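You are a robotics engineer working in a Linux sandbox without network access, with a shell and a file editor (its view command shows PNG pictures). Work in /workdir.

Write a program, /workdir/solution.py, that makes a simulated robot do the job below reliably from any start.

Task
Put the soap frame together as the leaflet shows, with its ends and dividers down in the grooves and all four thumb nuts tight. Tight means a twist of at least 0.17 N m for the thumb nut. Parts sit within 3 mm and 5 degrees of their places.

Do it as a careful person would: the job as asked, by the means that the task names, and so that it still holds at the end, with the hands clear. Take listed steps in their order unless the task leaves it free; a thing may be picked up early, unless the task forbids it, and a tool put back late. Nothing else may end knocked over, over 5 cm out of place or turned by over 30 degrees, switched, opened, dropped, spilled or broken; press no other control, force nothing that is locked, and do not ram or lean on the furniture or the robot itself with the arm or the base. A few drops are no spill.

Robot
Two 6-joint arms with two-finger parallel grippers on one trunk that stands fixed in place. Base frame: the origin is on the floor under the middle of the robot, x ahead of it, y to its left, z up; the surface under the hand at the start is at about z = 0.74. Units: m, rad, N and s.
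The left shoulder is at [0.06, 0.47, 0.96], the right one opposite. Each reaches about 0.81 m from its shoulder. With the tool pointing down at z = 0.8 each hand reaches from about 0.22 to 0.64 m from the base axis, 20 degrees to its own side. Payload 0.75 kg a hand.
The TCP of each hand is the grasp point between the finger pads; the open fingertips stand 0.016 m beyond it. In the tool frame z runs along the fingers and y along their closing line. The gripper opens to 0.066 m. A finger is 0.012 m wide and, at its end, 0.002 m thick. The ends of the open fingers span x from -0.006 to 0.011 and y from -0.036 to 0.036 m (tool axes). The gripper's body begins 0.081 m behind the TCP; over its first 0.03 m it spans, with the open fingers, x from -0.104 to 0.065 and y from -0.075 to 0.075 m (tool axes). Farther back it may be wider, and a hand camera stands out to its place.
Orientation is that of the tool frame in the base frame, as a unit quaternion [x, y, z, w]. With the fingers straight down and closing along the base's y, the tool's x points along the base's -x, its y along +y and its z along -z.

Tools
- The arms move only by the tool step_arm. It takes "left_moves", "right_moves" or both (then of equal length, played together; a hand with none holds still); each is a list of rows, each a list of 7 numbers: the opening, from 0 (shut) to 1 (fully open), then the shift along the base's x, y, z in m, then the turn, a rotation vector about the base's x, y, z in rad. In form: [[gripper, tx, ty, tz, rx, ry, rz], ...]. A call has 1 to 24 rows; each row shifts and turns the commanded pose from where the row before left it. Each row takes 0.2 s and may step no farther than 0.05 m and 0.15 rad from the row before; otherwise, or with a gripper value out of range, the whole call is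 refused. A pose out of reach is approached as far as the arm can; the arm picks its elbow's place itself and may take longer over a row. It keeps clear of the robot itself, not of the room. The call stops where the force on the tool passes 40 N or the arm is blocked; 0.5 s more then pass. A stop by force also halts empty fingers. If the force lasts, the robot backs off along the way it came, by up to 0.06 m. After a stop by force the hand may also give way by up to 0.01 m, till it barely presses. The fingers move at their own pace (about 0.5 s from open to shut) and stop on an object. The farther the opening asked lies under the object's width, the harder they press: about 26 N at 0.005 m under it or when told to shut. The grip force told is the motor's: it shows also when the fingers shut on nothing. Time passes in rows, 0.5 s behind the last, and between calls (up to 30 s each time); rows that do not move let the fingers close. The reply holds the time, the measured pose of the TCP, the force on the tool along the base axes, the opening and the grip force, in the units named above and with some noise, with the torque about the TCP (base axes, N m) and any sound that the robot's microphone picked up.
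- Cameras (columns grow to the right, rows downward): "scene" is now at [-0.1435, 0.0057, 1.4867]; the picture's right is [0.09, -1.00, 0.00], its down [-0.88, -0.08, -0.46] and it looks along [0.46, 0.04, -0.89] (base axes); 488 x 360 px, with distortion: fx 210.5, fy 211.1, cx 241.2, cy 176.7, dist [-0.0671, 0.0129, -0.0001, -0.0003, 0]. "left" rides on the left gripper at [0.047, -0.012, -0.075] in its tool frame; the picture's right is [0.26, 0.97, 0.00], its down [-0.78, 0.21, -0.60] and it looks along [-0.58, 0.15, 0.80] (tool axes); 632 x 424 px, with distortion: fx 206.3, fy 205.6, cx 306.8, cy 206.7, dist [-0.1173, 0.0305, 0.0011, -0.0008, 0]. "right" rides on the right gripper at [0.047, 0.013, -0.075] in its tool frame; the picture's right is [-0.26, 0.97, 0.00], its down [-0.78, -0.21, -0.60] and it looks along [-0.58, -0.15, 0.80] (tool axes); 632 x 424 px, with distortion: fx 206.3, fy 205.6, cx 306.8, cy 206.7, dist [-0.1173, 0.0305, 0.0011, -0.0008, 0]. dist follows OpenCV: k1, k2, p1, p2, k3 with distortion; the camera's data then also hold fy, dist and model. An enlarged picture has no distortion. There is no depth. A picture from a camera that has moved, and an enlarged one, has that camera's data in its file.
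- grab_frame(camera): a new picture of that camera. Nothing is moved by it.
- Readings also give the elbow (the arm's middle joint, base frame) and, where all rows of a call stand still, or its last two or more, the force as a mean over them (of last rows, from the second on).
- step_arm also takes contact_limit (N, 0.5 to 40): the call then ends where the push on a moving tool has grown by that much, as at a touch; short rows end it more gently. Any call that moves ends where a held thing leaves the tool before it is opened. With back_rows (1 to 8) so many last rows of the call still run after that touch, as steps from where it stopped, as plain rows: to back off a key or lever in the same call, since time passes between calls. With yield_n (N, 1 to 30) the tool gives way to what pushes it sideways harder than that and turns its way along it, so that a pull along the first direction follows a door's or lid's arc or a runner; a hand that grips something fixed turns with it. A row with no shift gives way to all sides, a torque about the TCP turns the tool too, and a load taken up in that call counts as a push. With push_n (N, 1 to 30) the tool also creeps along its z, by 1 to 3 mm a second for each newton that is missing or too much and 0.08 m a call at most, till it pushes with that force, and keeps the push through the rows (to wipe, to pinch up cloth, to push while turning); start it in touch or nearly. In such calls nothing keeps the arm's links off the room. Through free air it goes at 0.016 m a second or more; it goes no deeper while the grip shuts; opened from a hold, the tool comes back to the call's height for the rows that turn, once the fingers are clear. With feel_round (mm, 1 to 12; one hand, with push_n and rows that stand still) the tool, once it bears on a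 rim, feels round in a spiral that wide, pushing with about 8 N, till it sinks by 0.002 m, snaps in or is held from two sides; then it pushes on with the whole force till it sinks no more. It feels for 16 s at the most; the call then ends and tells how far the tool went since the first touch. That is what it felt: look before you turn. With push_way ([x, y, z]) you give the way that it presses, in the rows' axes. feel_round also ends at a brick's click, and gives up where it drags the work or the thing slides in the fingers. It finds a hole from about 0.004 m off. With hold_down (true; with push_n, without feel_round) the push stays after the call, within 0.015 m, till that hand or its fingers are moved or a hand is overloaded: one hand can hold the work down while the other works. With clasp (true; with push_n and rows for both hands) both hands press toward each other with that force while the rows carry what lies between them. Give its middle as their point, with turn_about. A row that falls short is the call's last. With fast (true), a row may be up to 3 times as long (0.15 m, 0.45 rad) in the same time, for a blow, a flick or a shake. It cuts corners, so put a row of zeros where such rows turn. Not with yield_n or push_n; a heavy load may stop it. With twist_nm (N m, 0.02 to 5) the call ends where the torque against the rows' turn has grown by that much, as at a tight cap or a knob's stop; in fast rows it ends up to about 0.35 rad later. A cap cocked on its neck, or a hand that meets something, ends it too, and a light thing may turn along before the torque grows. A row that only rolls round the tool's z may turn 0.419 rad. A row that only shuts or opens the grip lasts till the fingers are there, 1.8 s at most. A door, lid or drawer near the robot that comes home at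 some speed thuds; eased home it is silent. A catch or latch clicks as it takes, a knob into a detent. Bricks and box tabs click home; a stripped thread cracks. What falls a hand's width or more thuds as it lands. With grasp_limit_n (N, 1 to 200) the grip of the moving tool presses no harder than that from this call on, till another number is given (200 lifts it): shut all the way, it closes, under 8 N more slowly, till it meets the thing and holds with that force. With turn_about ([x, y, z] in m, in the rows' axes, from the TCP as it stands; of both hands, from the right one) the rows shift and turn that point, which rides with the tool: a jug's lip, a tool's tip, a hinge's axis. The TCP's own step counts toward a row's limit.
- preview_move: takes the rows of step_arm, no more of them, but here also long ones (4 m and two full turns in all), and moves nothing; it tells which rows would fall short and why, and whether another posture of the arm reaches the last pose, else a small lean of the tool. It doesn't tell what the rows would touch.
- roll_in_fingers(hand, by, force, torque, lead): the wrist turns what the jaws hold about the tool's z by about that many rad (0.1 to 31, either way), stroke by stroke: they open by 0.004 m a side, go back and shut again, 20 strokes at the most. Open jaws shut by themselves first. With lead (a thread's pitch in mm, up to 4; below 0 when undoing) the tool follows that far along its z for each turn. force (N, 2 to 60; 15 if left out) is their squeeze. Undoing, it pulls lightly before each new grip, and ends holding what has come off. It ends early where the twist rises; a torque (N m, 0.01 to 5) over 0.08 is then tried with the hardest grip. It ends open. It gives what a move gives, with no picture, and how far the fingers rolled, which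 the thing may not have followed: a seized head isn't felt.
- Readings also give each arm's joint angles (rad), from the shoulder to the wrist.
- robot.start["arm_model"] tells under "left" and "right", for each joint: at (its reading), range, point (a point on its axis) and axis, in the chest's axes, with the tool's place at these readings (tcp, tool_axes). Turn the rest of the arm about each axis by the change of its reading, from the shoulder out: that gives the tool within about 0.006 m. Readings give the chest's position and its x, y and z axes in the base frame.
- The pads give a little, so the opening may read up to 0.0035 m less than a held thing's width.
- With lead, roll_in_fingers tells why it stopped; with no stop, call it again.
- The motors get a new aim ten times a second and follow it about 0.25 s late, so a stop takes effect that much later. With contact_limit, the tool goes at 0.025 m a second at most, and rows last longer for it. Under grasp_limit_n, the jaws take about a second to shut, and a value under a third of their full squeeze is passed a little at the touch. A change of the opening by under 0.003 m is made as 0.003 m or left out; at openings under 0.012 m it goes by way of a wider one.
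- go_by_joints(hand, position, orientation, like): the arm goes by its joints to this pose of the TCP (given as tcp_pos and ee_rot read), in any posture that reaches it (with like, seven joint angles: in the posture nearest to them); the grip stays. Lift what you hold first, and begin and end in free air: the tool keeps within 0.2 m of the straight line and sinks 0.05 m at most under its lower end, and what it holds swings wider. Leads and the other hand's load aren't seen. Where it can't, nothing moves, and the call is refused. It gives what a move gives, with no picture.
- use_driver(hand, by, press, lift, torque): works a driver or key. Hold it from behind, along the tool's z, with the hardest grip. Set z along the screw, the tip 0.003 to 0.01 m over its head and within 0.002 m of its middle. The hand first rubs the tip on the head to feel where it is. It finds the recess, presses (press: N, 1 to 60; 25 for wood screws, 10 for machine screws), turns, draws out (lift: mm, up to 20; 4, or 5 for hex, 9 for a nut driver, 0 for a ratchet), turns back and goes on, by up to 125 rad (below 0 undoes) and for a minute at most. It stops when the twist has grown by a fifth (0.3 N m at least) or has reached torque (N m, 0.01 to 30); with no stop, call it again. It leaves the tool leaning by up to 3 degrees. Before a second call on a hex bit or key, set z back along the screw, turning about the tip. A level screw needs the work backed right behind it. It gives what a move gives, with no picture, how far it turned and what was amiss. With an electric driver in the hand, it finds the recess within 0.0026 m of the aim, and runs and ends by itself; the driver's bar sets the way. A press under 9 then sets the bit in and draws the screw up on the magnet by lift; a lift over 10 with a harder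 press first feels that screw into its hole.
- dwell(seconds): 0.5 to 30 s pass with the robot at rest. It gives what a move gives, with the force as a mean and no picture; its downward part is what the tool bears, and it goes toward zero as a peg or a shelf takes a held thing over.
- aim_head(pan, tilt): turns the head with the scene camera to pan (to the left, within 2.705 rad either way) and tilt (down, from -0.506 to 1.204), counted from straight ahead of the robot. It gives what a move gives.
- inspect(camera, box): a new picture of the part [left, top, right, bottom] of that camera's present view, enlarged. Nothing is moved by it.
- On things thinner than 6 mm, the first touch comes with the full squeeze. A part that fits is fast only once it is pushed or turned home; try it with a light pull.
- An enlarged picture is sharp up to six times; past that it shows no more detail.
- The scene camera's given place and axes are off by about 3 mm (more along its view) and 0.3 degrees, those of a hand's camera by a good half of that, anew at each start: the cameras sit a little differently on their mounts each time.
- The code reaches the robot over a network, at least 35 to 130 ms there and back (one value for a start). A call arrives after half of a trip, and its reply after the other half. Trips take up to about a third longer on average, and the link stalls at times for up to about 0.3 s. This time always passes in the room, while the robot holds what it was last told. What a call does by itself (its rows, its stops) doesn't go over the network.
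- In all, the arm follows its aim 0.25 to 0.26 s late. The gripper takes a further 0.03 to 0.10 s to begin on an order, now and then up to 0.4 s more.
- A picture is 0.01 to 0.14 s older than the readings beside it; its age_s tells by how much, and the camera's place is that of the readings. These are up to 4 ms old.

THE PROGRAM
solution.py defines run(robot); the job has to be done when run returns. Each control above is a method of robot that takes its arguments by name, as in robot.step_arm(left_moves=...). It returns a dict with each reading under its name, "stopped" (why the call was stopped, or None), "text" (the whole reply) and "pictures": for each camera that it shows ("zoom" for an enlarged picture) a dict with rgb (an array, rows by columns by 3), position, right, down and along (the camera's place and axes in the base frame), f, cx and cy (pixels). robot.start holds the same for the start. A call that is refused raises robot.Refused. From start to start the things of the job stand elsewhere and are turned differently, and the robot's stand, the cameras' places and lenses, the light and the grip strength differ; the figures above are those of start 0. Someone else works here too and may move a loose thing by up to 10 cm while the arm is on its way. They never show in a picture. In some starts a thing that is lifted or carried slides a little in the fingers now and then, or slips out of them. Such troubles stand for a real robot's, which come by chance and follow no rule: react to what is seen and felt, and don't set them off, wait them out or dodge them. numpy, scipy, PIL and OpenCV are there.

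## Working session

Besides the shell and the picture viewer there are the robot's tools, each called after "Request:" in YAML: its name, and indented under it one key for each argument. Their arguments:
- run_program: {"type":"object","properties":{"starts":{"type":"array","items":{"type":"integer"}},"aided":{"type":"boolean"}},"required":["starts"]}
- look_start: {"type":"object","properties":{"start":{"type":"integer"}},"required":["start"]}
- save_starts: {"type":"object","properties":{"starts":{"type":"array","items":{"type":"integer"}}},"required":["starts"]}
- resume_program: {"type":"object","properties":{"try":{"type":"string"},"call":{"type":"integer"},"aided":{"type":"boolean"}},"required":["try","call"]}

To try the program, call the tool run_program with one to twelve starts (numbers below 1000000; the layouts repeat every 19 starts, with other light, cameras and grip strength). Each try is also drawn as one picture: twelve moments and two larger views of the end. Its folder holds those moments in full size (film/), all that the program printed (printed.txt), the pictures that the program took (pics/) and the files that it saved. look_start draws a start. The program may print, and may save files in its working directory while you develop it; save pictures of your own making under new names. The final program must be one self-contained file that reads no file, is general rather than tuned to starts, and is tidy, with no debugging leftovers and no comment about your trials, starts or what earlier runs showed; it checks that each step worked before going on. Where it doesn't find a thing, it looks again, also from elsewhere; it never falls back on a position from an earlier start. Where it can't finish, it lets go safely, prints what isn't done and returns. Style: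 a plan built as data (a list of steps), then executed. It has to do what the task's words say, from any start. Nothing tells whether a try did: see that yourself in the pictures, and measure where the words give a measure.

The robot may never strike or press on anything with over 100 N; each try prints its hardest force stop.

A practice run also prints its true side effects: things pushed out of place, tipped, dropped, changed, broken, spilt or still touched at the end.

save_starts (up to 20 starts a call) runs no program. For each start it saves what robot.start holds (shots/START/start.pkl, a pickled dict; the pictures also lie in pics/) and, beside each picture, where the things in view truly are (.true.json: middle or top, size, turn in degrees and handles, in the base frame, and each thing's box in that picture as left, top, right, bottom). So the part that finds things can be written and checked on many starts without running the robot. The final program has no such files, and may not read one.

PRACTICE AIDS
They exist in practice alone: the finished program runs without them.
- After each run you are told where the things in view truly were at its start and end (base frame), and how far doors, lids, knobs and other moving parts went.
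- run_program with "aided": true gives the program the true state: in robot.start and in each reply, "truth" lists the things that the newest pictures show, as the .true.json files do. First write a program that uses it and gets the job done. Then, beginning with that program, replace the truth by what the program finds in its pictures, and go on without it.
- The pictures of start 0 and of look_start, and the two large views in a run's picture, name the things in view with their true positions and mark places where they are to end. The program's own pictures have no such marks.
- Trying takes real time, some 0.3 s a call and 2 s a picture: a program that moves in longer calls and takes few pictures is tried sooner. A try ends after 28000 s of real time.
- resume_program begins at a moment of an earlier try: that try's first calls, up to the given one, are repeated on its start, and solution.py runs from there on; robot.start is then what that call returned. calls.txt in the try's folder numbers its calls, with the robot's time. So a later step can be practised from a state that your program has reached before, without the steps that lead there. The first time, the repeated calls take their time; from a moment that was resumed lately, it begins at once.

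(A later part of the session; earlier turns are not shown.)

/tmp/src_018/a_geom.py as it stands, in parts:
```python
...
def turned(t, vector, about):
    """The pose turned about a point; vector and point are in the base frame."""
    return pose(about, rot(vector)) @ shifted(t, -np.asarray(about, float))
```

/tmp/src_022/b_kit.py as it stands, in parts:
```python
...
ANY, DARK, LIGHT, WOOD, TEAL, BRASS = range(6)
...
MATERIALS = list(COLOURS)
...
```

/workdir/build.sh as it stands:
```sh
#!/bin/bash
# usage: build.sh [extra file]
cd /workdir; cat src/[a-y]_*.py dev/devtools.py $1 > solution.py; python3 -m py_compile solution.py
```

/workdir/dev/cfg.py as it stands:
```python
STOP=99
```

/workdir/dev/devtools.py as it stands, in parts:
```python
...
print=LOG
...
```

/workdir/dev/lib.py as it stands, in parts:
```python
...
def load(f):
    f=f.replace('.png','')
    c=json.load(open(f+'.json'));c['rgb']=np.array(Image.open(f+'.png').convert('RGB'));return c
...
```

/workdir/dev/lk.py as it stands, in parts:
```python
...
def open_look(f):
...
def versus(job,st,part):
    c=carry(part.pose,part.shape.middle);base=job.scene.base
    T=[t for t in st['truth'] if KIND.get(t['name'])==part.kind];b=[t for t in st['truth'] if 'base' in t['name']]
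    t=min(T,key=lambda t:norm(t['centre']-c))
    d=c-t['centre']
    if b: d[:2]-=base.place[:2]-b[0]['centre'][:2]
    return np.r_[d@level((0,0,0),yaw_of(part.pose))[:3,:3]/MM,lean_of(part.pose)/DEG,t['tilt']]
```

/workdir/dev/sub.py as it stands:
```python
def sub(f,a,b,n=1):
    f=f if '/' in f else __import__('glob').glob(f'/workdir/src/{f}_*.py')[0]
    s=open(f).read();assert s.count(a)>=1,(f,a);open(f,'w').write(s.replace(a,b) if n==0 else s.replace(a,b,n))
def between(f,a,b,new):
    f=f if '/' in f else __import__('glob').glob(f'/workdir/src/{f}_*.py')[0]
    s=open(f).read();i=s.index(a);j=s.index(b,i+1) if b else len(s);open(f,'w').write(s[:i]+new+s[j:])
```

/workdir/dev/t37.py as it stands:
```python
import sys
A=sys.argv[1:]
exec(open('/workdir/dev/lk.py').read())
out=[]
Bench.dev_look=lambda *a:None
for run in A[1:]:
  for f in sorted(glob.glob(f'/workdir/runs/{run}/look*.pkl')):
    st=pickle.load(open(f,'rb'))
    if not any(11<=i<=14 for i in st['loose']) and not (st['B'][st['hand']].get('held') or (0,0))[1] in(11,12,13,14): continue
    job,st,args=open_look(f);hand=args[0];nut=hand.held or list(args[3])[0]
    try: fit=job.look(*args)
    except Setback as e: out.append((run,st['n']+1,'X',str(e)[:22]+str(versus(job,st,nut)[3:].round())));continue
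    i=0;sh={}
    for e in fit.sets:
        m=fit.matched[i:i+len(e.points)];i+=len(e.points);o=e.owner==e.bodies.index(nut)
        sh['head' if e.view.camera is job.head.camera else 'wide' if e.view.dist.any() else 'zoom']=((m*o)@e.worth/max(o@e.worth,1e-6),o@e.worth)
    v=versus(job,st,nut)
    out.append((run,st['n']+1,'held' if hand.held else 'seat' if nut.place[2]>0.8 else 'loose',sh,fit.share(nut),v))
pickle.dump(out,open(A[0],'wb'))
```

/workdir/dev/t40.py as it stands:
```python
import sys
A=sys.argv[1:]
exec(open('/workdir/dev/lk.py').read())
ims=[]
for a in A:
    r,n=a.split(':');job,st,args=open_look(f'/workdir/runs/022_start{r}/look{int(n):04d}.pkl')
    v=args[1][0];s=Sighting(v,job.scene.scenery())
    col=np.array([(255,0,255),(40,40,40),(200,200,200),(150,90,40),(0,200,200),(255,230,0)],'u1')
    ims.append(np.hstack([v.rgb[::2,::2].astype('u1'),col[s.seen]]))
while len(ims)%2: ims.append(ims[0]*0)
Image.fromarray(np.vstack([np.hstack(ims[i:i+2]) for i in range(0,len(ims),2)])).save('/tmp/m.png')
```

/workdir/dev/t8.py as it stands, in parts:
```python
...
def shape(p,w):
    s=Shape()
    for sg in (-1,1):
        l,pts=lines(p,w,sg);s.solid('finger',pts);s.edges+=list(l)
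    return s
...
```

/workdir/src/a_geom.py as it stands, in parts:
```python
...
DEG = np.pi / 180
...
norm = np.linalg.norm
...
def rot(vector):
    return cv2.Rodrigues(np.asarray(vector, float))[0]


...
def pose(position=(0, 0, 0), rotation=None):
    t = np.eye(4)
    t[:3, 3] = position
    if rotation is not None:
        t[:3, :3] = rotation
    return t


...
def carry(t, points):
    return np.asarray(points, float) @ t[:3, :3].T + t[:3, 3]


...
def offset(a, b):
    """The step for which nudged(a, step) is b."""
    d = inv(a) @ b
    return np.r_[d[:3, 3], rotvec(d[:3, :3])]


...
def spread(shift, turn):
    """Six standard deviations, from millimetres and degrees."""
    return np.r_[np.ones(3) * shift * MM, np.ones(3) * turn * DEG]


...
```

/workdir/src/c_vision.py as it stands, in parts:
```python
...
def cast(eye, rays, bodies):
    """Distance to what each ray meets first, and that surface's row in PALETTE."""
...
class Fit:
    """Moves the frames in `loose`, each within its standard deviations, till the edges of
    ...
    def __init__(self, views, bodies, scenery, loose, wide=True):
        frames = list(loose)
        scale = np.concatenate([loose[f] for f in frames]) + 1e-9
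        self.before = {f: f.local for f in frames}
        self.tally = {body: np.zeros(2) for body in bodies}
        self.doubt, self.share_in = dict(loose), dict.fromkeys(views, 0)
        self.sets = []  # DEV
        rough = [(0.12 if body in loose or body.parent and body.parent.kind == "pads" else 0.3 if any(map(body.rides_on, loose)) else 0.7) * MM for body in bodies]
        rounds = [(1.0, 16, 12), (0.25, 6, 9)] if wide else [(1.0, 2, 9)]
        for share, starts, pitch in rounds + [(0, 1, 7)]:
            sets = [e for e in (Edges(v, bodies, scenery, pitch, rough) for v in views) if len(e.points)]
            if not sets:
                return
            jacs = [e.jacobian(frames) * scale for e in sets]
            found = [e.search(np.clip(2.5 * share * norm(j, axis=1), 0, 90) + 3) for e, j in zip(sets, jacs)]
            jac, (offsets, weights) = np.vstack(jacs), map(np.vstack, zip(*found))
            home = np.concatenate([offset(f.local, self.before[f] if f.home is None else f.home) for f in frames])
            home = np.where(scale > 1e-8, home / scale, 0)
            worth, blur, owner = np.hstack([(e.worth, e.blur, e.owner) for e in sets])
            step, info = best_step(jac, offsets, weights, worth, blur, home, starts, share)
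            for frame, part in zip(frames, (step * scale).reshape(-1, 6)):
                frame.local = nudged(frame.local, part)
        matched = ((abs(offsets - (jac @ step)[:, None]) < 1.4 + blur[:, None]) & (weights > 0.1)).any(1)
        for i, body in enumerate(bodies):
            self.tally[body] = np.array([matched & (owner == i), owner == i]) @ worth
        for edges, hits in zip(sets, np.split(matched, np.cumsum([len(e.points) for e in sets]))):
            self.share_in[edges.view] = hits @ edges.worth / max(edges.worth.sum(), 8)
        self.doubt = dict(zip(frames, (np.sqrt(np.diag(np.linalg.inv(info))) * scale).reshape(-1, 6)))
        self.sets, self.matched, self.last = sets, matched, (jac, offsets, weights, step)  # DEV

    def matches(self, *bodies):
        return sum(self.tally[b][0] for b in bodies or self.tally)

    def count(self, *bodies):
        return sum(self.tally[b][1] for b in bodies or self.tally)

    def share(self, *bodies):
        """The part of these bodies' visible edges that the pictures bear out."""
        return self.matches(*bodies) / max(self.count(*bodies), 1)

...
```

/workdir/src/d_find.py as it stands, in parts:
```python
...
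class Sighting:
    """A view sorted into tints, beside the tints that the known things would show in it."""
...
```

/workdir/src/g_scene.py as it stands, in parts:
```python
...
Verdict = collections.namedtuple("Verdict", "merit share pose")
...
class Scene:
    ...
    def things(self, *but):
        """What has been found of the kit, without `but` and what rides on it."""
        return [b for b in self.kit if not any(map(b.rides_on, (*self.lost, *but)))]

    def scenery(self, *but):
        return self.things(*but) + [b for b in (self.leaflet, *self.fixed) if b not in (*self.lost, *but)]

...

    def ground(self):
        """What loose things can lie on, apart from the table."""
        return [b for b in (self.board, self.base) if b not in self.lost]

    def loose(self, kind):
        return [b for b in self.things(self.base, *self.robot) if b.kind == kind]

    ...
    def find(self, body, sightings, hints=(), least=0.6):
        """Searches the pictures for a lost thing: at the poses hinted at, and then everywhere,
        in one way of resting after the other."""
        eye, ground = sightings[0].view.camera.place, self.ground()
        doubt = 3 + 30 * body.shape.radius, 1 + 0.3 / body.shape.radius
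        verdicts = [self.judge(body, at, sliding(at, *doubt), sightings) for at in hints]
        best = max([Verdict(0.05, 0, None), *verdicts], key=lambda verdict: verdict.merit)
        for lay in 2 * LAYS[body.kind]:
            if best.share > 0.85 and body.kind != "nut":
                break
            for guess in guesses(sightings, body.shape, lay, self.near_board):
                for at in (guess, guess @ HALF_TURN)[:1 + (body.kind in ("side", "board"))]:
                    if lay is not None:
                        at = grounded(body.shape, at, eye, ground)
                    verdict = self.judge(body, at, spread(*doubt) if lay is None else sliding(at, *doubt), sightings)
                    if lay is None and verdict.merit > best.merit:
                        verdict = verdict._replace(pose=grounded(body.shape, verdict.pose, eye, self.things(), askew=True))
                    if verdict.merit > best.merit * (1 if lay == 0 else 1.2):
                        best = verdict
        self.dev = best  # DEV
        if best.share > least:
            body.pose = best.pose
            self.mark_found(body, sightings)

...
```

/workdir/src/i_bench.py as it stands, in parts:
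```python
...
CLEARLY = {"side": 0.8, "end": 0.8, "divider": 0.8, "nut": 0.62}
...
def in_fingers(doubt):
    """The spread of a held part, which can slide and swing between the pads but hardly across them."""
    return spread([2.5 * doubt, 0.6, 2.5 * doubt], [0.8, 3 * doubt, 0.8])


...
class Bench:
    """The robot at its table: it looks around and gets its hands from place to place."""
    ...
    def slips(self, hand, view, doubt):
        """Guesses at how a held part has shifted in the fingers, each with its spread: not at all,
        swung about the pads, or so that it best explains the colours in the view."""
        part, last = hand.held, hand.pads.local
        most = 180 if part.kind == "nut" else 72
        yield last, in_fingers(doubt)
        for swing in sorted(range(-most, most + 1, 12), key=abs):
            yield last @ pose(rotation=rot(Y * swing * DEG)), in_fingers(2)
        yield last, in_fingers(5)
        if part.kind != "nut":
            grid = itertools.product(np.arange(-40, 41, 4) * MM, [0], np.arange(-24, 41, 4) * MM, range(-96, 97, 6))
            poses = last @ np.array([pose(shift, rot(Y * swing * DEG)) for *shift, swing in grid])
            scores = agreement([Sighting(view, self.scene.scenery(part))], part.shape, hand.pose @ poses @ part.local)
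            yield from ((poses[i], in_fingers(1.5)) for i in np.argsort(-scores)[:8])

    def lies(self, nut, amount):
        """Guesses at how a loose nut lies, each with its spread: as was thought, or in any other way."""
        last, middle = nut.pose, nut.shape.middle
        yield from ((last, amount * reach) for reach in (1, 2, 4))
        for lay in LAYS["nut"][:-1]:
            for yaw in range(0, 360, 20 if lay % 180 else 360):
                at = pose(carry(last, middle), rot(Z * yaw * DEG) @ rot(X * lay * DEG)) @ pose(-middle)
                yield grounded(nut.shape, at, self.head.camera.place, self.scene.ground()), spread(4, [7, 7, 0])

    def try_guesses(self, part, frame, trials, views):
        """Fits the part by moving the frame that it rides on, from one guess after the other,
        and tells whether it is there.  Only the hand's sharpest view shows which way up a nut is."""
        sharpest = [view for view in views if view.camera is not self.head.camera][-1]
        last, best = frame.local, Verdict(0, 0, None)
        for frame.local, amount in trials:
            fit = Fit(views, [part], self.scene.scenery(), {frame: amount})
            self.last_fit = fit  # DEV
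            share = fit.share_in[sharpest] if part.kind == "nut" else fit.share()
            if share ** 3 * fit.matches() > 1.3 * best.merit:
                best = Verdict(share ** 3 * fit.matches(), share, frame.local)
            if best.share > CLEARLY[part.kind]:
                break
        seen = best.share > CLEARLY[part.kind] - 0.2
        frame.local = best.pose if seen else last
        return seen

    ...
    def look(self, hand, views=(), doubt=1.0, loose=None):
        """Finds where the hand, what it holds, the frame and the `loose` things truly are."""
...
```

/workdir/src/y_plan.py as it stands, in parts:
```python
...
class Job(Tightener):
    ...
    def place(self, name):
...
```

View /tmp/m.png

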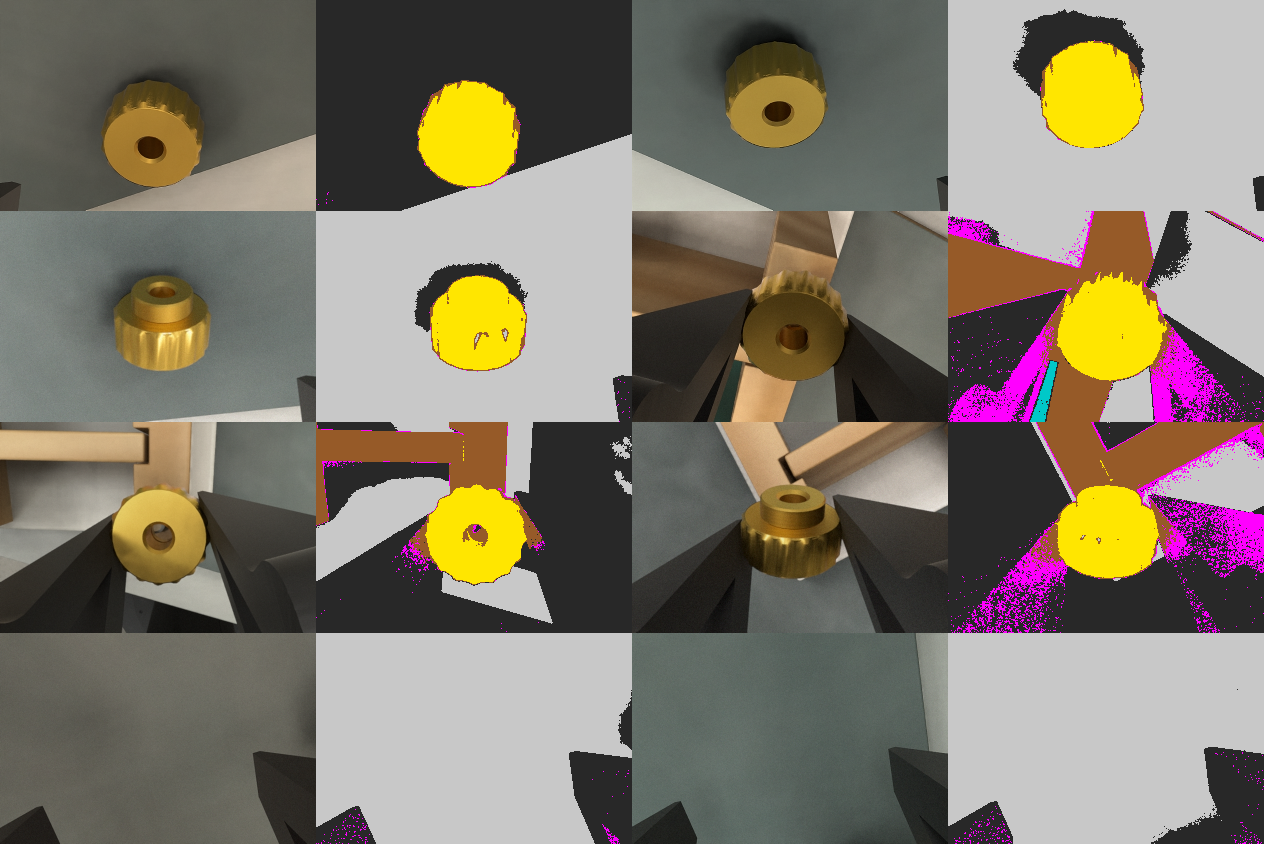

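```bash
cd /workdir/dev && export OMP_NUM_THREADS=1 && cat > t41.py <<'EOF'
import sys
A=sys.argv[1:]
exec(open('/workdir/dev/lk.py').read())
out=[]
Bench.dev_look=lambda *a:None
def grown(m,k): return cv2.dilate(m.astype(np.uint8),np.ones((k,k)))>0
def feats(s,nut):
    depth,label=(a.reshape(s.size) for a in cast(s.view.camera.place,s.rays,[nut]))
    body,bore=depth<9,label//2==MATERIALS.index('hole')
    near=grown(body,25)&~bore;brass=s.seen==BRASS
    iou=(body&brass)[near].sum()/max((body|brass)[near].sum(),1)
    face=grown(bore,9)&~grown(bore,3)&body
    if bore.sum()<5 or not face.any(): return iou,0,0,0
    un=abs(s.light-np.median(s.light[face],axis=0)).max(2)>0.2
    return iou,bore.sum()/body.sum(),un[bore].mean(),un[face].mean()
class Done(Exception):pass
def tg(self,part,frame,trials,views):
    sharpest=[v for v in views if v.camera is not self.head.camera][-1]
    if sharpest.dist.any(): raise Done
    t0=time.time();s=Sighting(sharpest,self.scene.scenery(part));s.light=np.log(cv2.GaussianBlur(sharpest.rgb,(3,3),0.7)[::2,::2]+5);t1=time.time()-t0
    rows=[]
    for frame.local,amount in trials:
        fit=Fit(views,[part],self.scene.scenery(),{frame:amount});v=versus(self,ST,part)
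        rows.append((*feats(s,part),fit.share(),fit.share_in[sharpest],fit.matches(),np.arccos(np.clip(part.pose[2,2],-1,1))/DEG,v[4],norm(v[:3])))
        if not ALL: break
    out.append((RUN,ST['n']+1,'held' if frame.kind=='pads' else 'seat' if part.place[2]>0.8 else 'loose',np.array(rows),t1));raise Done
Bench.try_guesses=tg
for RUN in A[1:]:
  k=0
  for f in sorted(glob.glob(f'/workdir/runs/{RUN}/look*.pkl')):
    st=pickle.load(open(f,'rb'))
    if not any(11<=i<=14 for i in st['loose']) and not (st['B'][st['hand']].get('held') or (0,0))[1] in(11,12,13,14): continue
    job,ST,args=open_look(f);k+=1;ALL=k%4==0 or (RUN[-2:]=='35' and ST['n']>950) or ST['n']+1 in(386,390,970,974,451,1020,773,428)
    try: job.look(*args)
    except (Setback,Done): pass
pickle.dump(out,open(A[0],'wb'))
EOF
(timeout 570 python3 t41.py /tmp/a.pkl 022_start35 022_start21 022_start26 & timeout 570 python3 t41.py /tmp/b.pkl 022_start27 022_start32 022_start34 022_start37 022_start30; wait)
cat > t42.py <<'EOF'
import pickle,numpy as np
np.set_printoptions(precision=2,suppress=True,linewidth=200)
O=pickle.load(open('/tmp/a.pkl','rb'))+pickle.load(open('/tmp/b.pkl','rb'))
print('sighting time',np.mean([o[4] for o in O]))
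for k in ('loose','held','seat'):
    F=np.array([o[3][0] for o in O if o[2]==k]);F=F[(abs(F[:,7]-F[:,8])<8)&(F[:,9]<8)]
    print(k,len(F));print(np.percentile(F[:,:6],[0,3,10,50,90,100],axis=0))
R=np.vstack([o[3] for o in O]);W=R[abs(R[:,7]-R[:,8])>20]
print('wrong',len(W));print(np.percentile(W[:,:6],[50,90,99,100],axis=0))
W=W[W[:,0]>0.88];print(len(W));print(W[np.argsort(-(W[:,2]-W[:,3]))[:8]]);print(W[np.argsort(-W[:,0])[:6]])
EOF
python3 t42.py
```

```text
sighting time 0.1740247612157144
loose 86
[[0.02 0.02 0.17 0.   0.61 0.21]
 [0.06 0.05 0.7  0.   0.66 0.27]
 [0.45 0.07 0.81 0.   0.79 0.35]
 [0.89 0.09 0.97 0.   0.88 0.73]
 [0.93 0.1  1.   0.18 0.95 0.88]
 [0.96 0.11 1.   0.35 0.98 0.93]]
held 114
[[0.05 0.02 0.66 0.   0.58 0.44]
 [0.06 0.03 0.78 0.   0.64 0.5 ]
 [0.26 0.05 0.88 0.   0.69 0.55]
 [0.91 0.08 0.95 0.01 0.85 0.67]
 [0.95 0.11 1.   0.49 0.93 0.8 ]
 [0.96 0.11 1.   0.91 1.   0.98]]
seat 23
[[0.05 0.07 0.81 0.   0.71 0.42]
 [0.09 0.07 0.85 0.   0.72 0.53]
 [0.27 0.08 0.9  0.   0.74 0.61]
 [0.85 0.09 1.   0.   0.8  0.68]
 [0.92 0.1  1.   0.01 0.85 0.82]
 [0.95 0.11 1.   0.44 0.86 0.85]]
wrong 2422
[[0.77 0.06 0.33 0.37 0.55 0.27]
 [0.9  0.11 0.91 0.82 0.68 0.45]
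 [0.93 0.12 1.   0.98 0.79 0.57]
 [0.94 0.16 1.   1.   1.   0.71]]
584
[[  0.92   0.11   0.87   0.1    0.73   0.31  59.23  20.09   0.     2.26]
 [  0.91   0.11   0.85   0.12   0.62   0.3   26.14 168.26   2.     4.09]
 [  0.9    0.09   0.72   0.02   0.53   0.45  21.87 164.25   2.     2.92]
 [  0.93   0.12   0.94   0.24   0.65   0.25  18.1  177.48   2.     5.95]
 [  0.93   0.12   0.94   0.24   0.65   0.25  18.1  177.48   2.     5.95]
 [  0.93   0.11   0.85   0.16   0.65   0.36  42.85  22.04   0.     2.58]
 [  0.9    0.1    0.85   0.17   0.76   0.15  61.63  20.01   0.     2.06]
 [  0.89   0.11   0.81   0.2    0.7    0.24  56.4   28.85   0.     3.42]]
[[  0.94   0.09   0.14   0.35   0.77   0.56  48.82  52.64   0.     0.77]
 [  0.94   0.12   0.82   0.3    0.67   0.22  16.11 169.37   2.     4.38]
 [  0.94   0.08   0.39   0.61   0.72   0.61  56.85  91.29   0.     3.54]
 [  0.94   0.11   0.77   0.73   0.63   0.2   36.97  35.2    1.     1.51]
 [  0.93   0.08   0.29   0.44   0.72   0.54  47.73  82.69   0.     1.93]
 [  0.93   0.08   0.3    0.28   0.67   0.41  41.58 176.51   1.     4.51]]
```

```bash
cd /workdir/dev && export OMP_NUM_THREADS=1 && python3 - <<'EOF'
import pickle,numpy as np
O=pickle.load(open('/tmp/a.pkl','rb'))+pickle.load(open('/tmp/b.pkl','rb'))
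L=[f"{o[0][-2:]}:{o[1]}" for o in O if o[3][0][0]<0.75 and abs(o[3][0][7]-o[3][0][8])<8 and o[3][0][9]<8]
print(L)
import os;os.system('python3 t40.py '+' '.join(L[::len(L)//6][:6]))
EOF
```

```text
['35:591', '35:595', '35:837', '35:954', '35:1187', '35:1194', '21:386', '21:421', '21:849', '26:606', '26:1006', '27:918', '27:922', '27:934', '27:938', '27:947', '27:958', '27:972', '27:978', '27:985', '32:410', '32:414', '32:629', '32:633', '32:639', '32:824', '32:828', '32:837', '32:846', '32:852', '32:857', '32:864', '32:871', '32:875', '32:1023', '32:1027', '34:498', '34:514', '34:712', '34:865', '34:869', '34:930', '34:1049', '34:1064', '37:813', '30:447', '30:451', '30:624', '30:628', '30:661']
```

View /tmp/m.png

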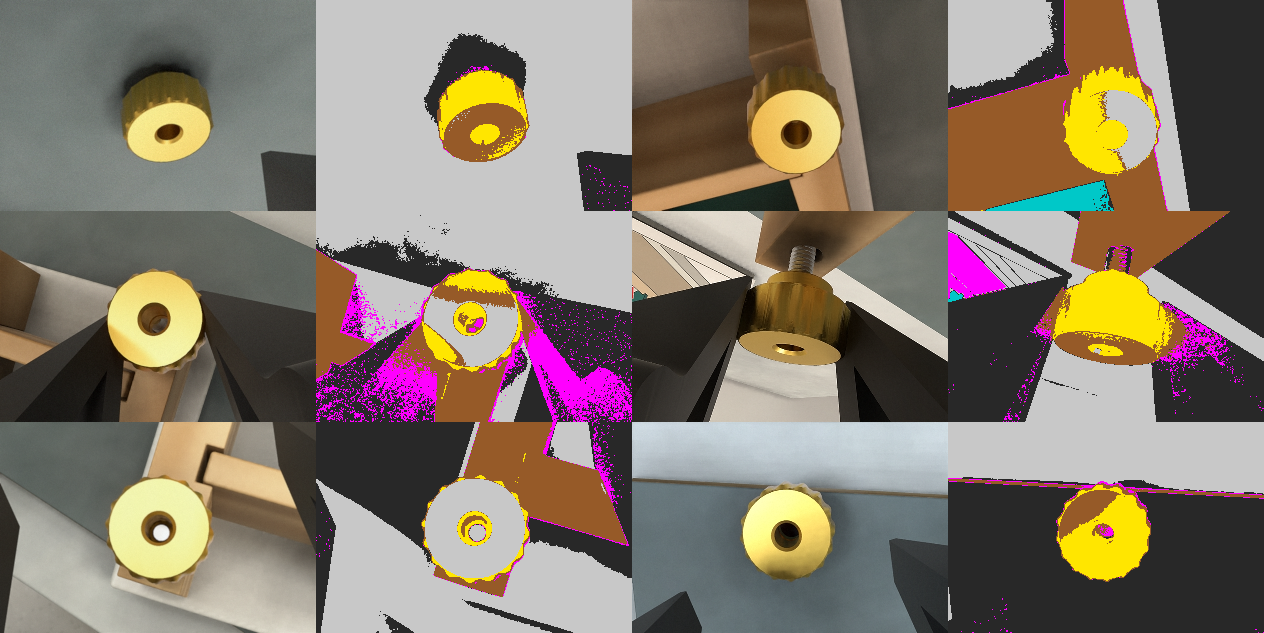

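```bash
cd /workdir/dev && export OMP_NUM_THREADS=1 && sed -i 's/max(edges.worth.sum(), 8)/edges.worth.sum()/' ../src/c_vision.py && python3 - <<'EOF'
exec(open('/workdir/dev/sub.py').read())
between('./t41.py','def feats','class Done','''def feats(fit,view):
    E=[e for e in fit.sets if e.view is view]
    if not E: return 0,0,0,0
    e=E[0];i=sum(len(x.points) for x in fit.sets[:fit.sets.index(e)]);sl=slice(i,i+len(e.points))
    jac,off,w,step=fit.last;st=((abs(off-(jac@step)[:,None])[sl]<1.4+e.blur[:,None])*w[sl].clip(0,1)).max(1)
    bore=(e.labels//2==MATERIALS.index('hole')).any(1)
    return st@e.worth/e.worth.sum(),bore.sum(),st[bore].mean() if bore.any() else -1,st[~bore].mean()
''')
between('./t41.py','    t0=time.time();s=','    rows=[]','    t1=0\n')
sub('./t41.py','feats(s,part)','feats(fit,sharpest)')
EOF
(timeout 570 python3 t41.py /tmp/a.pkl 022_start35 022_start21 022_start26 & timeout 570 python3 t41.py /tmp/b.pkl 022_start27 022_start32 022_start34 022_start37 022_start30; wait)
cat > t42.py <<'EOF'
import pickle,numpy as np
np.set_printoptions(precision=2,suppress=True,linewidth=200)
O=pickle.load(open('/tmp/a.pkl','rb'))+pickle.load(open('/tmp/b.pkl','rb'))
print('strength nbore bore rest share zoomshare')
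for k in ('loose','held','seat'):
    F=np.array([o[3][0] for o in O if o[2]==k]);F=F[(abs(F[:,7]-F[:,8])<8)&(F[:,9]<8)]
    print(k,len(F));print(np.percentile(F[:,:6],[0,3,10,50],axis=0))
R=np.vstack([o[3] for o in O]);W=R[abs(R[:,7]-R[:,8])>20]
print('wrong',len(W));print(np.percentile(W[:,:6],[50,90,99,100],axis=0))
print(W[np.argsort(-W[:,0])[:6]])
for o in O:
    if len(o[3])>1:
        r=o[3];b=r[np.argmax(r[:,0])]
        if abs(b[7]-b[8])>8 or r[0,0]<0.45: print(o[0][-2:],o[1],o[2],r[0],b[[0,2,3,7,8,9]])
EOF
python3 t42.py
```

```text
strength nbore bore rest share zoomshare
loose 86
[[ 0.1  39.    0.01  0.02  0.61  0.27]
 [ 0.22 46.    0.24  0.12  0.66  0.3 ]
 [ 0.25 47.    0.34  0.18  0.79  0.36]
 [ 0.63 48.    0.85  0.69  0.88  0.76]]
held 114
[[ 0.36 34.    0.23  0.56  0.58  0.45]
 [ 0.45 48.    0.28  0.58  0.64  0.63]
 [ 0.49 48.    0.52  0.65  0.69  0.71]
 [ 0.75 48.    0.8   0.8   0.85  0.83]]
seat 23
[[ 0.35 41.    0.49  0.24  0.71  0.42]
 [ 0.45 42.98  0.51  0.43  0.72  0.55]
 [ 0.52 47.    0.55  0.56  0.74  0.64]
 [ 0.69 48.    0.99  0.7   0.8   0.73]]
wrong 2422
[[ 0.21 48.    0.1   0.21  0.55  0.29]
 [ 0.37 48.    0.33  0.41  0.68  0.48]
 [ 0.5  50.    0.69  0.54  0.79  0.62]
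 [ 0.64 53.    1.    0.71  1.    1.  ]]
[[  0.64  48.     0.2    0.63   0.47   0.65  31.62 125.15   1.     5.04]
 [  0.61  49.     0.23   0.52   0.63   0.65  27.69 126.65   2.     5.82]
 [  0.58  48.     0.18   0.57   0.67   0.64  29.31 125.19   1.     6.49]
 [  0.58  48.     1.     0.55   0.88   0.61  24.08 175.86   1.     4.5 ]
 [  0.58  48.     1.     0.55   0.88   0.61  24.08 175.86   1.     4.5 ]
 [  0.57  48.     0.96   0.58   0.88   0.6   24.86 175.21   1.     4.35]]
35 958 loose [ 0.26 48.    0.24  0.14  0.85  0.36 70.64  1.98  0.    1.21] [0.35 0.31 0.39 3.33 0.   1.09]
35 983 loose [ 0.19 48.    0.28  0.07  0.69  0.3  59.99  1.43 90.    4.09] [ 0.59  0.72  0.59 88.67 90.    0.86]
35 987 loose [ 0.17 48.    0.18  0.1   0.67  0.31 58.68  3.74 90.    5.41] [ 0.59  0.66  0.61 88.51 90.    1.53]
35 1006 loose [ 0.2  48.    0.26  0.09  0.61  0.27 55.86  6.04 90.    5.88] [ 0.33  0.59  0.44 89.38 90.    1.21]
35 1010 loose [ 0.21 48.    0.29  0.09  0.62  0.3  55.68  6.38 90.    5.96] [ 0.61 -1.    0.67 88.89 90.    1.26]
35 1029 loose [ 0.07 48.    0.2   0.04  0.64  0.17 57.65  7.37 90.    2.6 ] [ 0.58 -1.    0.69 89.95 90.    1.53]
35 1033 loose [ 0.19 48.    0.17  0.1   0.61  0.23 53.23  6.9  90.    5.36] [ 0.38  0.94  0.43 86.61 90.    1.5 ]
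35 1053 loose [ 0.21 48.    0.16  0.18  0.72  0.32 52.95 38.19 90.    3.69] [ 0.33  0.07  0.33 84.64 90.    3.74]
35 1057 loose [ 0.1  48.    0.06  0.11  0.7   0.17 51.1  33.18 90.    5.94] [ 0.63  0.62  0.71 89.16 90.    2.43]
35 1069 held [  0.25  48.     0.06   0.28   0.64   0.3   19.9    2.66 119.     4.4 ] [  0.41   0.2    0.35  55.59 119.     3.69]
35 1073 held [  0.3   48.     0.12   0.3    0.64   0.43  19.59   0.23 121.     3.56] [  0.47   0.27   0.47  54.94 121.     2.43]
35 1085 held [  0.35  48.     0.18   0.32   0.59   0.41  17.62   0.24 121.     3.45] [  0.43   0.15   0.44  57.46 121.     1.73]
35 1104 held [  0.2   48.     0.33   0.14   0.63   0.38  40.37   6.8  143.     4.8 ] [  0.49   0.27   0.53  78.61 143.     3.54]
35 1108 held [  0.22  48.     0.3    0.24   0.56   0.25  35.67   0.43 136.     4.41] [  0.52   0.37   0.52  69.93 136.     3.  ]
35 1127 held [ 0.29 48.    0.08  0.35  0.57  0.34 20.06  1.62 91.    9.1 ] [ 0.45  0.19  0.47 20.9  91.    4.02]
35 1146 held [ 0.31 48.    0.22  0.34  0.6   0.34 28.16  1.13 78.    9.32] [ 0.44  0.04  0.49 23.49 78.    2.48]
35 1165 held [ 0.32 48.    0.04  0.34  0.49  0.36 36.27  2.52 66.    2.38] [ 0.44  0.07  0.45  4.38 66.    2.58]
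21 386 loose [ 0.1  48.    0.01  0.02  0.65  0.27 52.53  2.12  0.    0.98] [ 0.35  0.22  0.3  94.6   0.    9.96]
21 390 loose [ 0.26 48.    0.18  0.4   0.88  0.51 56.79  2.67  0.    0.99] [ 0.35  0.14  0.34 52.64  0.    0.77]
21 602 loose [ 0.   48.    0.    0.    0.    0.    0.    2.82  0.   82.6 ] [ 0.    0.    0.   46.48  0.   82.3 ]
21 995 loose [ 0.25 48.    0.35  0.11  0.87  0.32 60.67  1.71  0.    2.29] [0.42 0.12 0.44 4.67 0.   2.39]
26 970 loose [ 0.28 48.    0.41  0.15  0.88  0.33 67.26  0.14  0.    0.99] [ 0.4   0.19  0.31 58.22  0.    2.43]
26 974 loose [ 0.24 48.    0.38  0.14  0.85  0.28 59.5   1.18  0.    1.49] [ 0.4   0.2   0.44 98.07  0.    3.93]
27 768 held [ 0.45 48.    0.23  0.66  0.77  0.71 30.7   0.39  1.    0.75] [ 0.48  0.07  0.44 77.33  1.    4.4 ]
27 773 held [ 0.47 48.    0.26  0.69  0.65  0.71 23.93  1.01  1.    0.2 ] [ 0.5   0.17  0.47 80.55  1.    8.95]
27 958 held [ 0.81 48.    1.    0.84  0.75  0.88 24.27  0.76  3.    0.93] [ 0.96  1.    0.91 13.04  3.    2.54]
32 428 held [ 0.61 48.    0.79  0.75  0.83  0.7  27.04  0.45  2.    0.93] [ 0.78  0.79  0.9  13.08  2.    2.  ]
32 846 held [ 0.79 48.    1.    0.81  0.63  0.84 20.45  0.28  2.    1.03] [ 0.94  1.    0.85 14.66  2.    2.56]
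34 662 loose [ 0.   48.    0.    0.    0.    0.    0.    0.86  0.   98.3 ] [ 0.    0.    0.   89.88  0.   98.33]
37 615 loose [ 0.43 48.    0.43  0.49  0.88  0.68 68.38  4.13  0.    0.77] [0.43 0.42 0.5  4.02 0.   0.81]
37 813 loose [ 0.41 47.    0.43  0.42  0.86  0.57 69.73  2.32  0.    1.35] [ 0.56  0.72  0.58 17.56  0.    2.88]
37 1020 loose [ 0.23 48.    0.35  0.17  0.9   0.35 72.96  1.93  0.    0.85] [ 0.34  0.19  0.31 74.46  0.    3.75]
30 451 loose [ 0.34 48.    0.42  0.26  0.88  0.39 54.01  1.67  0.    0.91] [0.35 0.44 0.26 1.23 0.   0.92]
```

```bash
cd /workdir/dev && export OMP_NUM_THREADS=1 && python3 - <<'EOF'
exec(open('/workdir/dev/sub.py').read())
sub('i','''        most = 180 if part.kind == "nut" else 72
''','''        most, pivot = (180, carry(part.local, part.shape.middle)) if part.kind == "nut" else (72, np.zeros(3))
''')
sub('i','yield last @ pose(rotation=rot(Y * swing * DEG)), in_fingers(2)','yield last @ pose(pivot, rot(Y * swing * DEG)) @ pose(-pivot), in_fingers(2)')
sub('./t41.py','fit=Fit(views,','fit=Fit([sharpest],')
sub('./t42.py','r[0,0]<0.45','r[0,5]<0.6');sub('./t42.py','np.argmax(r[:,0])','np.argmax(r[:,5])');sub('./t42.py','-W[:,0]','-W[:,5]')
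sub('./t42.py','r[0],b[[0,2,3,7,8,9]]','r[0,[0,5,7,8,9]],b[[0,5,7,9]]')
EOF
(timeout 570 python3 t41.py /tmp/a.pkl 022_start35 022_start21 022_start26 & timeout 570 python3 t41.py /tmp/b.pkl 022_start27 022_start32 022_start34 022_start37 022_start30; wait); python3 t42.py
```

```text
strength nbore bore rest share zoomshare
loose 86
[[ 0.39 40.    0.38  0.54  0.57  0.57]
 [ 0.46 47.    0.5   0.58  0.65  0.65]
 [ 0.52 48.    0.62  0.61  0.7   0.7 ]
 [ 0.68 48.    0.92  0.73  0.84  0.84]]
held 114
[[ 0.4  35.    0.25  0.49  0.5   0.5 ]
 [ 0.45 48.    0.27  0.58  0.59  0.59]
 [ 0.51 48.    0.52  0.66  0.7   0.7 ]
 [ 0.75 48.    0.8   0.82  0.85  0.85]]
seat 23
[[ 0.45 41.    0.51  0.64  0.62  0.62]
 [ 0.48 42.98  0.54  0.64  0.63  0.63]
 [ 0.54 47.    0.59  0.68  0.7   0.7 ]
 [ 0.71 48.    0.99  0.75  0.77  0.77]]
wrong 2485
[[ 0.25 48.    0.11  0.25  0.35  0.35]
 [ 0.41 48.    0.4   0.46  0.53  0.53]
 [ 0.55 50.    1.    0.65  0.67  0.67]
 [ 1.   54.    1.    1.    1.    1.  ]]
[[  1.     0.    -1.     1.     1.     1.     1.3   47.05   0.    77.21]
 [  0.19   0.    -1.     0.19   1.     1.     2.75  47.91   0.    76.92]
 [  0.48   0.    -1.     0.37   1.     1.     3.87  47.25   0.    76.82]
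 [  1.     0.    -1.     1.     1.     1.     1.3   46.97   0.    77.6 ]
 [  1.     0.    -1.     1.     1.     1.     2.6   90.33   0.    77.15]
 [  0.73  48.     1.     0.48   0.94   0.94   4.79 172.36   0.     2.26]]
35 983 loose [ 0.18  0.32  0.93 90.    5.09] [ 0.57  0.73 89.05  3.26]
35 987 loose [ 0.2   0.34  2.55 90.    5.44] [ 0.54  0.79 89.84  2.7 ]
35 1006 loose [ 0.28  0.34  6.55 90.    2.85] [ 0.56  0.75 89.1   2.3 ]
35 1010 loose [ 0.24  0.44  3.91 90.    5.78] [ 0.58  0.86 87.37  2.97]
35 1029 loose [ 0.23  0.33  1.1  90.    6.5 ] [ 0.58  0.8  87.21  4.7 ]
35 1033 loose [ 0.27  0.4   7.01 90.    4.35] [ 0.62  0.91 86.19  4.84]
35 1053 loose [ 0.22  0.27 44.28 90.    4.18] [ 0.63  0.93 89.01  1.88]
35 1057 loose [ 0.28  0.37 36.23 90.    4.71] [ 0.66  0.95 89.42  1.5 ]
35 1069 held [  0.46   0.52   1.93 119.     2.28] [ 0.46  0.55 51.09  3.41]
35 1073 held [  0.36   0.47   0.42 121.     4.24] [ 0.4   0.52 57.06  1.21]
35 1085 held [  0.43   0.47   0.43 121.     3.61] [ 0.53  0.57 45.02  4.87]
35 1104 held [  0.24   0.33   1.92 143.     6.02] [ 0.51  0.6  76.73  3.86]
35 1108 held [  0.25   0.27   0.27 136.     4.54] [ 0.53  0.72 69.88  3.48]
35 1127 held [ 0.3   0.47  0.38 91.    7.08] [ 0.39  0.64 16.06  6.1 ]
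35 1146 held [ 0.35  0.44  2.89 78.    6.65] [0.48 0.69 9.   3.31]
35 1165 held [ 0.36  0.42  1.59 66.    1.35] [ 0.36  0.57 64.87  2.72]
21 602 loose [ 0.    0.    2.82  0.   82.6 ] [ 0.    0.   90.07 80.33]
26 421 held [0.47 0.58 0.44 1.   1.15] [0.42 0.63 0.35 1.15]
26 809 held [0.71 0.74 0.46 2.   0.72] [ 0.64  0.83 26.5   5.41]
27 958 held [0.83 0.89 0.52 3.   1.  ] [ 0.99  0.99 13.77  2.61]
32 846 held [0.79 0.83 0.58 2.   1.09] [ 0.92  0.94 18.74  2.97]
32 871 loose [0.82 0.87 0.23 0.   0.6 ] [ 0.19  1.   47.91 76.92]
34 662 loose [ 0.    0.    0.98  0.   98.27] [ 0.    0.    0.98 98.27]
37 656 held [0.46 0.52 1.64 7.   1.09] [0.56 0.71 7.2  1.64]
37 813 loose [0.79 0.88 3.02 0.   1.26] [  0.73   0.94 172.36   2.26]
37 1020 loose [0.42 0.57 2.98 0.   2.69] [0.58 0.71 2.78 9.9 ]
30 468 held [0.87 0.88 0.55 1.   0.53] [0.87 0.91 9.69 1.52]
30 661 loose [0.55 0.57 0.35 0.   1.46] [0.67 0.67 0.55 2.5 ]
```

```bash
cd /workdir/dev && export OMP_NUM_THREADS=1 && python3 - <<'EOF'
exec(open('/workdir/dev/sub.py').read())
sub('c','''        self.doubt, self.share_in = dict(loose), dict.fromkeys(views, 0)
''','''        self.doubt = dict(loose)
''')
between('c','        for edges, hits in zip(sets','        self.doubt = dict(zip(frames','')
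between('i','''                at = pose(carry(last, middle)''','''        seen = best.share''','''                yield pose(carry(last, middle), rot(Z * yaw * DEG) @ rot(X * lay * DEG)) @ pose(-middle), spread(4, [7, 7, 0])

    def try_guesses(self, part, frame, trials, views):
        """Fits the part by moving the frame that it rides on, from one guess after the other, and
        tells whether it is there.  A nut looks much the same any way up, so it is judged by the
        hand's sharpest view alone, and the more strictly the farther it would have turned."""
        if part.kind == "nut":
            views = [view for view in views if view.camera is not self.head.camera][-1:]
        last, best = frame.local, Verdict(0, 0, None)
        for frame.local, amount in trials:
            fit = Fit(views, [part], self.scene.scenery(), {frame: amount})
            self.last_fit = fit  # DEV
            share = fit.matches() / max(fit.count(), 6)
            if part.kind == "nut":
                share -= min(0.35 * norm(offset(last, frame.local)[3:]), 0.18)
            if share ** 3 * fit.matches() > 1.3 * best.merit:
                best = Verdict(share ** 3 * fit.matches(), share, frame.local)
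            if best.share > CLEARLY[part.kind]:
                break
''')
between('g','    def ground(self)','    def loose(self','')
sub('g','self.ground()','[b for b in self.things() if b.kind in ("board", "base")]')
EOF
(timeout 560 python3 t37.py /tmp/a.pkl 022_start35 022_start21 022_start26 022_start30 & timeout 560 python3 t37.py /tmp/b.pkl 022_start27 022_start32 022_start34 022_start37; wait); python3 t38.py
```

```text
[('35', 1085, 'nut is not seen in[  0. 121.]'), ('35', 1104, 'nut has slipped in[ 13. 143.]'), ('35', 1108, 'nut has slipped in[ 70. 136.]'), ('35', 1127, 'nut has slipped in[17. 91.]'), ('21', 602, 'nut is not seen wh[3. 0.]'), ('34', 662, 'nut is not seen wh[1. 0.]'), ('37', 817, 'nut is not seen wh[2. 0.]')]
loose 86 zoom [0.38 0.51 0.61 0.79 0.91] all [0.54 0.7  0.82 0.9  0.95] n [6.25 8.65] tilt err [1.41 2.35 3.7 ]
  bad
held 114 zoom [0.5  0.58 0.7  0.84 0.95] all [0.59 0.63 0.69 0.86 0.93] n [4.99 6.42] tilt err [0.59 1.77 3.99]
  bad 35:1069:0.28/0.59/2v119 35:1073:0.44/0.63/0v121 35:1146:0.71/0.67/8v78 35:1165:0.50/0.50/4v66
seat 31 zoom [0.54 0.59 0.68 0.78 0.85] all [0.61 0.64 0.72 0.8  0.85] n [5.37 9.05] tilt err [0.48 0.75 1.34]
  bad
```

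```bash
cd /workdir/dev && export OMP_NUM_THREADS=1 && (timeout 570 python3 t33.py 14 18 3 0 1 2 4 5 6 > /tmp/o1 & timeout 570 python3 t33.py 7 8 9 10 11 12 13 15 16 17 > /tmp/o2; wait); cat /tmp/o1 /tmp/o2 | sed -E 's/\([-0-9,]*\)//g'; cd .. && ./build.sh dev/cfg.py
```

```text
14  s:3L s:1LSl[  9. 121.  30.] e:4R e:14Rc> d:13R> d:13R> d:13Rc> n:2R n:14R_2L n:2R n:14R_2L 33s
18  s:1L s:2LSl[-11.  79.  30.] e:14Rc> e:7R d:13R> d:13Rc> d:13Rc> n:14R_2L n:2R n:14R_2L n:3R 31s
3  s:1L s:1L e:1L e:2L d:3L d:13Rc> d:14Rc> n:1L n:6R n:14R_2L n:MAKE_ROOMSl[-40.  -0. -10.]6L 18s
0  s:1L s:1LSl[-43.  73.  10.] e:2L e:3L d:13Rc> d:13Rc> d:14R> n:2L n:13R_1L n:13R_1L n:15R_1L 32s
1  s:4L s:2LMOVE_ASIDE1L_Sl[-33. 117.  50.] e:14R> e:14R> d:14Rc> d:14R> d:15R> n:1L n:14R_2L n:5R n:20R_2L 35s
2  s:1L s:1LSl[-21.  39. -10.] e:2L e:14Rc> d:13Rc> d:13R> d:14Rc> n:3L n:4R n:13R_1L n:4R 21s
4  s:1L s:1L e:2L e:11L d:12R> d:12Rc> d:14R> n:1L n:3R n:6L n:3R 14s
5  s:1L s:3L e:14Rc> e:1R d:13R> d:4R d:2R n:6R n:2R n:14R_1L n:MAKE_ROOMSl[-40.  20. -10.]5R 19s
6  s:1L s:1LSl[-21.  39. -10.] e:2L e:6L d:13Rc> d:13Rc> d:14Rc> n:1L n:3L n:13R_1L n:7R 20s
7  s:1L s:2L e:1L e:2L d:12R> d:13Rc> d:14R> n:2L n:2L n:15R_2L n:4R 22s
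8  s:1L s:2LSl[-1. 20. 10.] e:1L e:2L d:4R d:7R d:12R> n:2R n:2L n:3L n:9R 18s
9  s:1L s:2LSl[ -1. 122.  20.] e:8L e:16R> d:13R> d:13Rc> d:13Rc> n:7L n:4R n:14R_2L n:10R 25s
10  s:1L s:4L e:1L e:1L d:2L d:12R> d:13Rc> n:2L n:5R n:15R_2L n:16L 17s
11  s:1L s:1LSl[-18. -22.   0.] e:15Rc> e:1R d:13R> d:4R d:2R n:2L n:2R n:49R_9L n:2R 21s
12  s:1L s:1L e:1L e:1L d:2L d:13Rc> d:14Rc> n:3L n:3L n:4R n:16R_2L 15s
13  s:1L s:1LSl[-10.  39.  10.] e:5L e:7R d:13R> d:13Rc> d:13Rc> n:6L n:2R n:14R_2L n:5R 21s
15  s:1L s:4LSl[-78.  82. -20.] e:14Rc> e:19R> d:12R> d:13R> d:13Rc> n:2L n:3L n:13R_1L n:4R 24s
16  s:1L s:2LSl[-18.   8. -10.] e:1L e:3L d:14Rc> d:14R> d:14R> n:2L n:4R n:14R_2L n:4R 17s
17  s:1L s:1LSl[-7. 44. 10.] e:2L e:4L d:13Rc> d:14Rc> d:14R> n:1L n:14R_1L n:14R_2L n:16R_1L 25s
```

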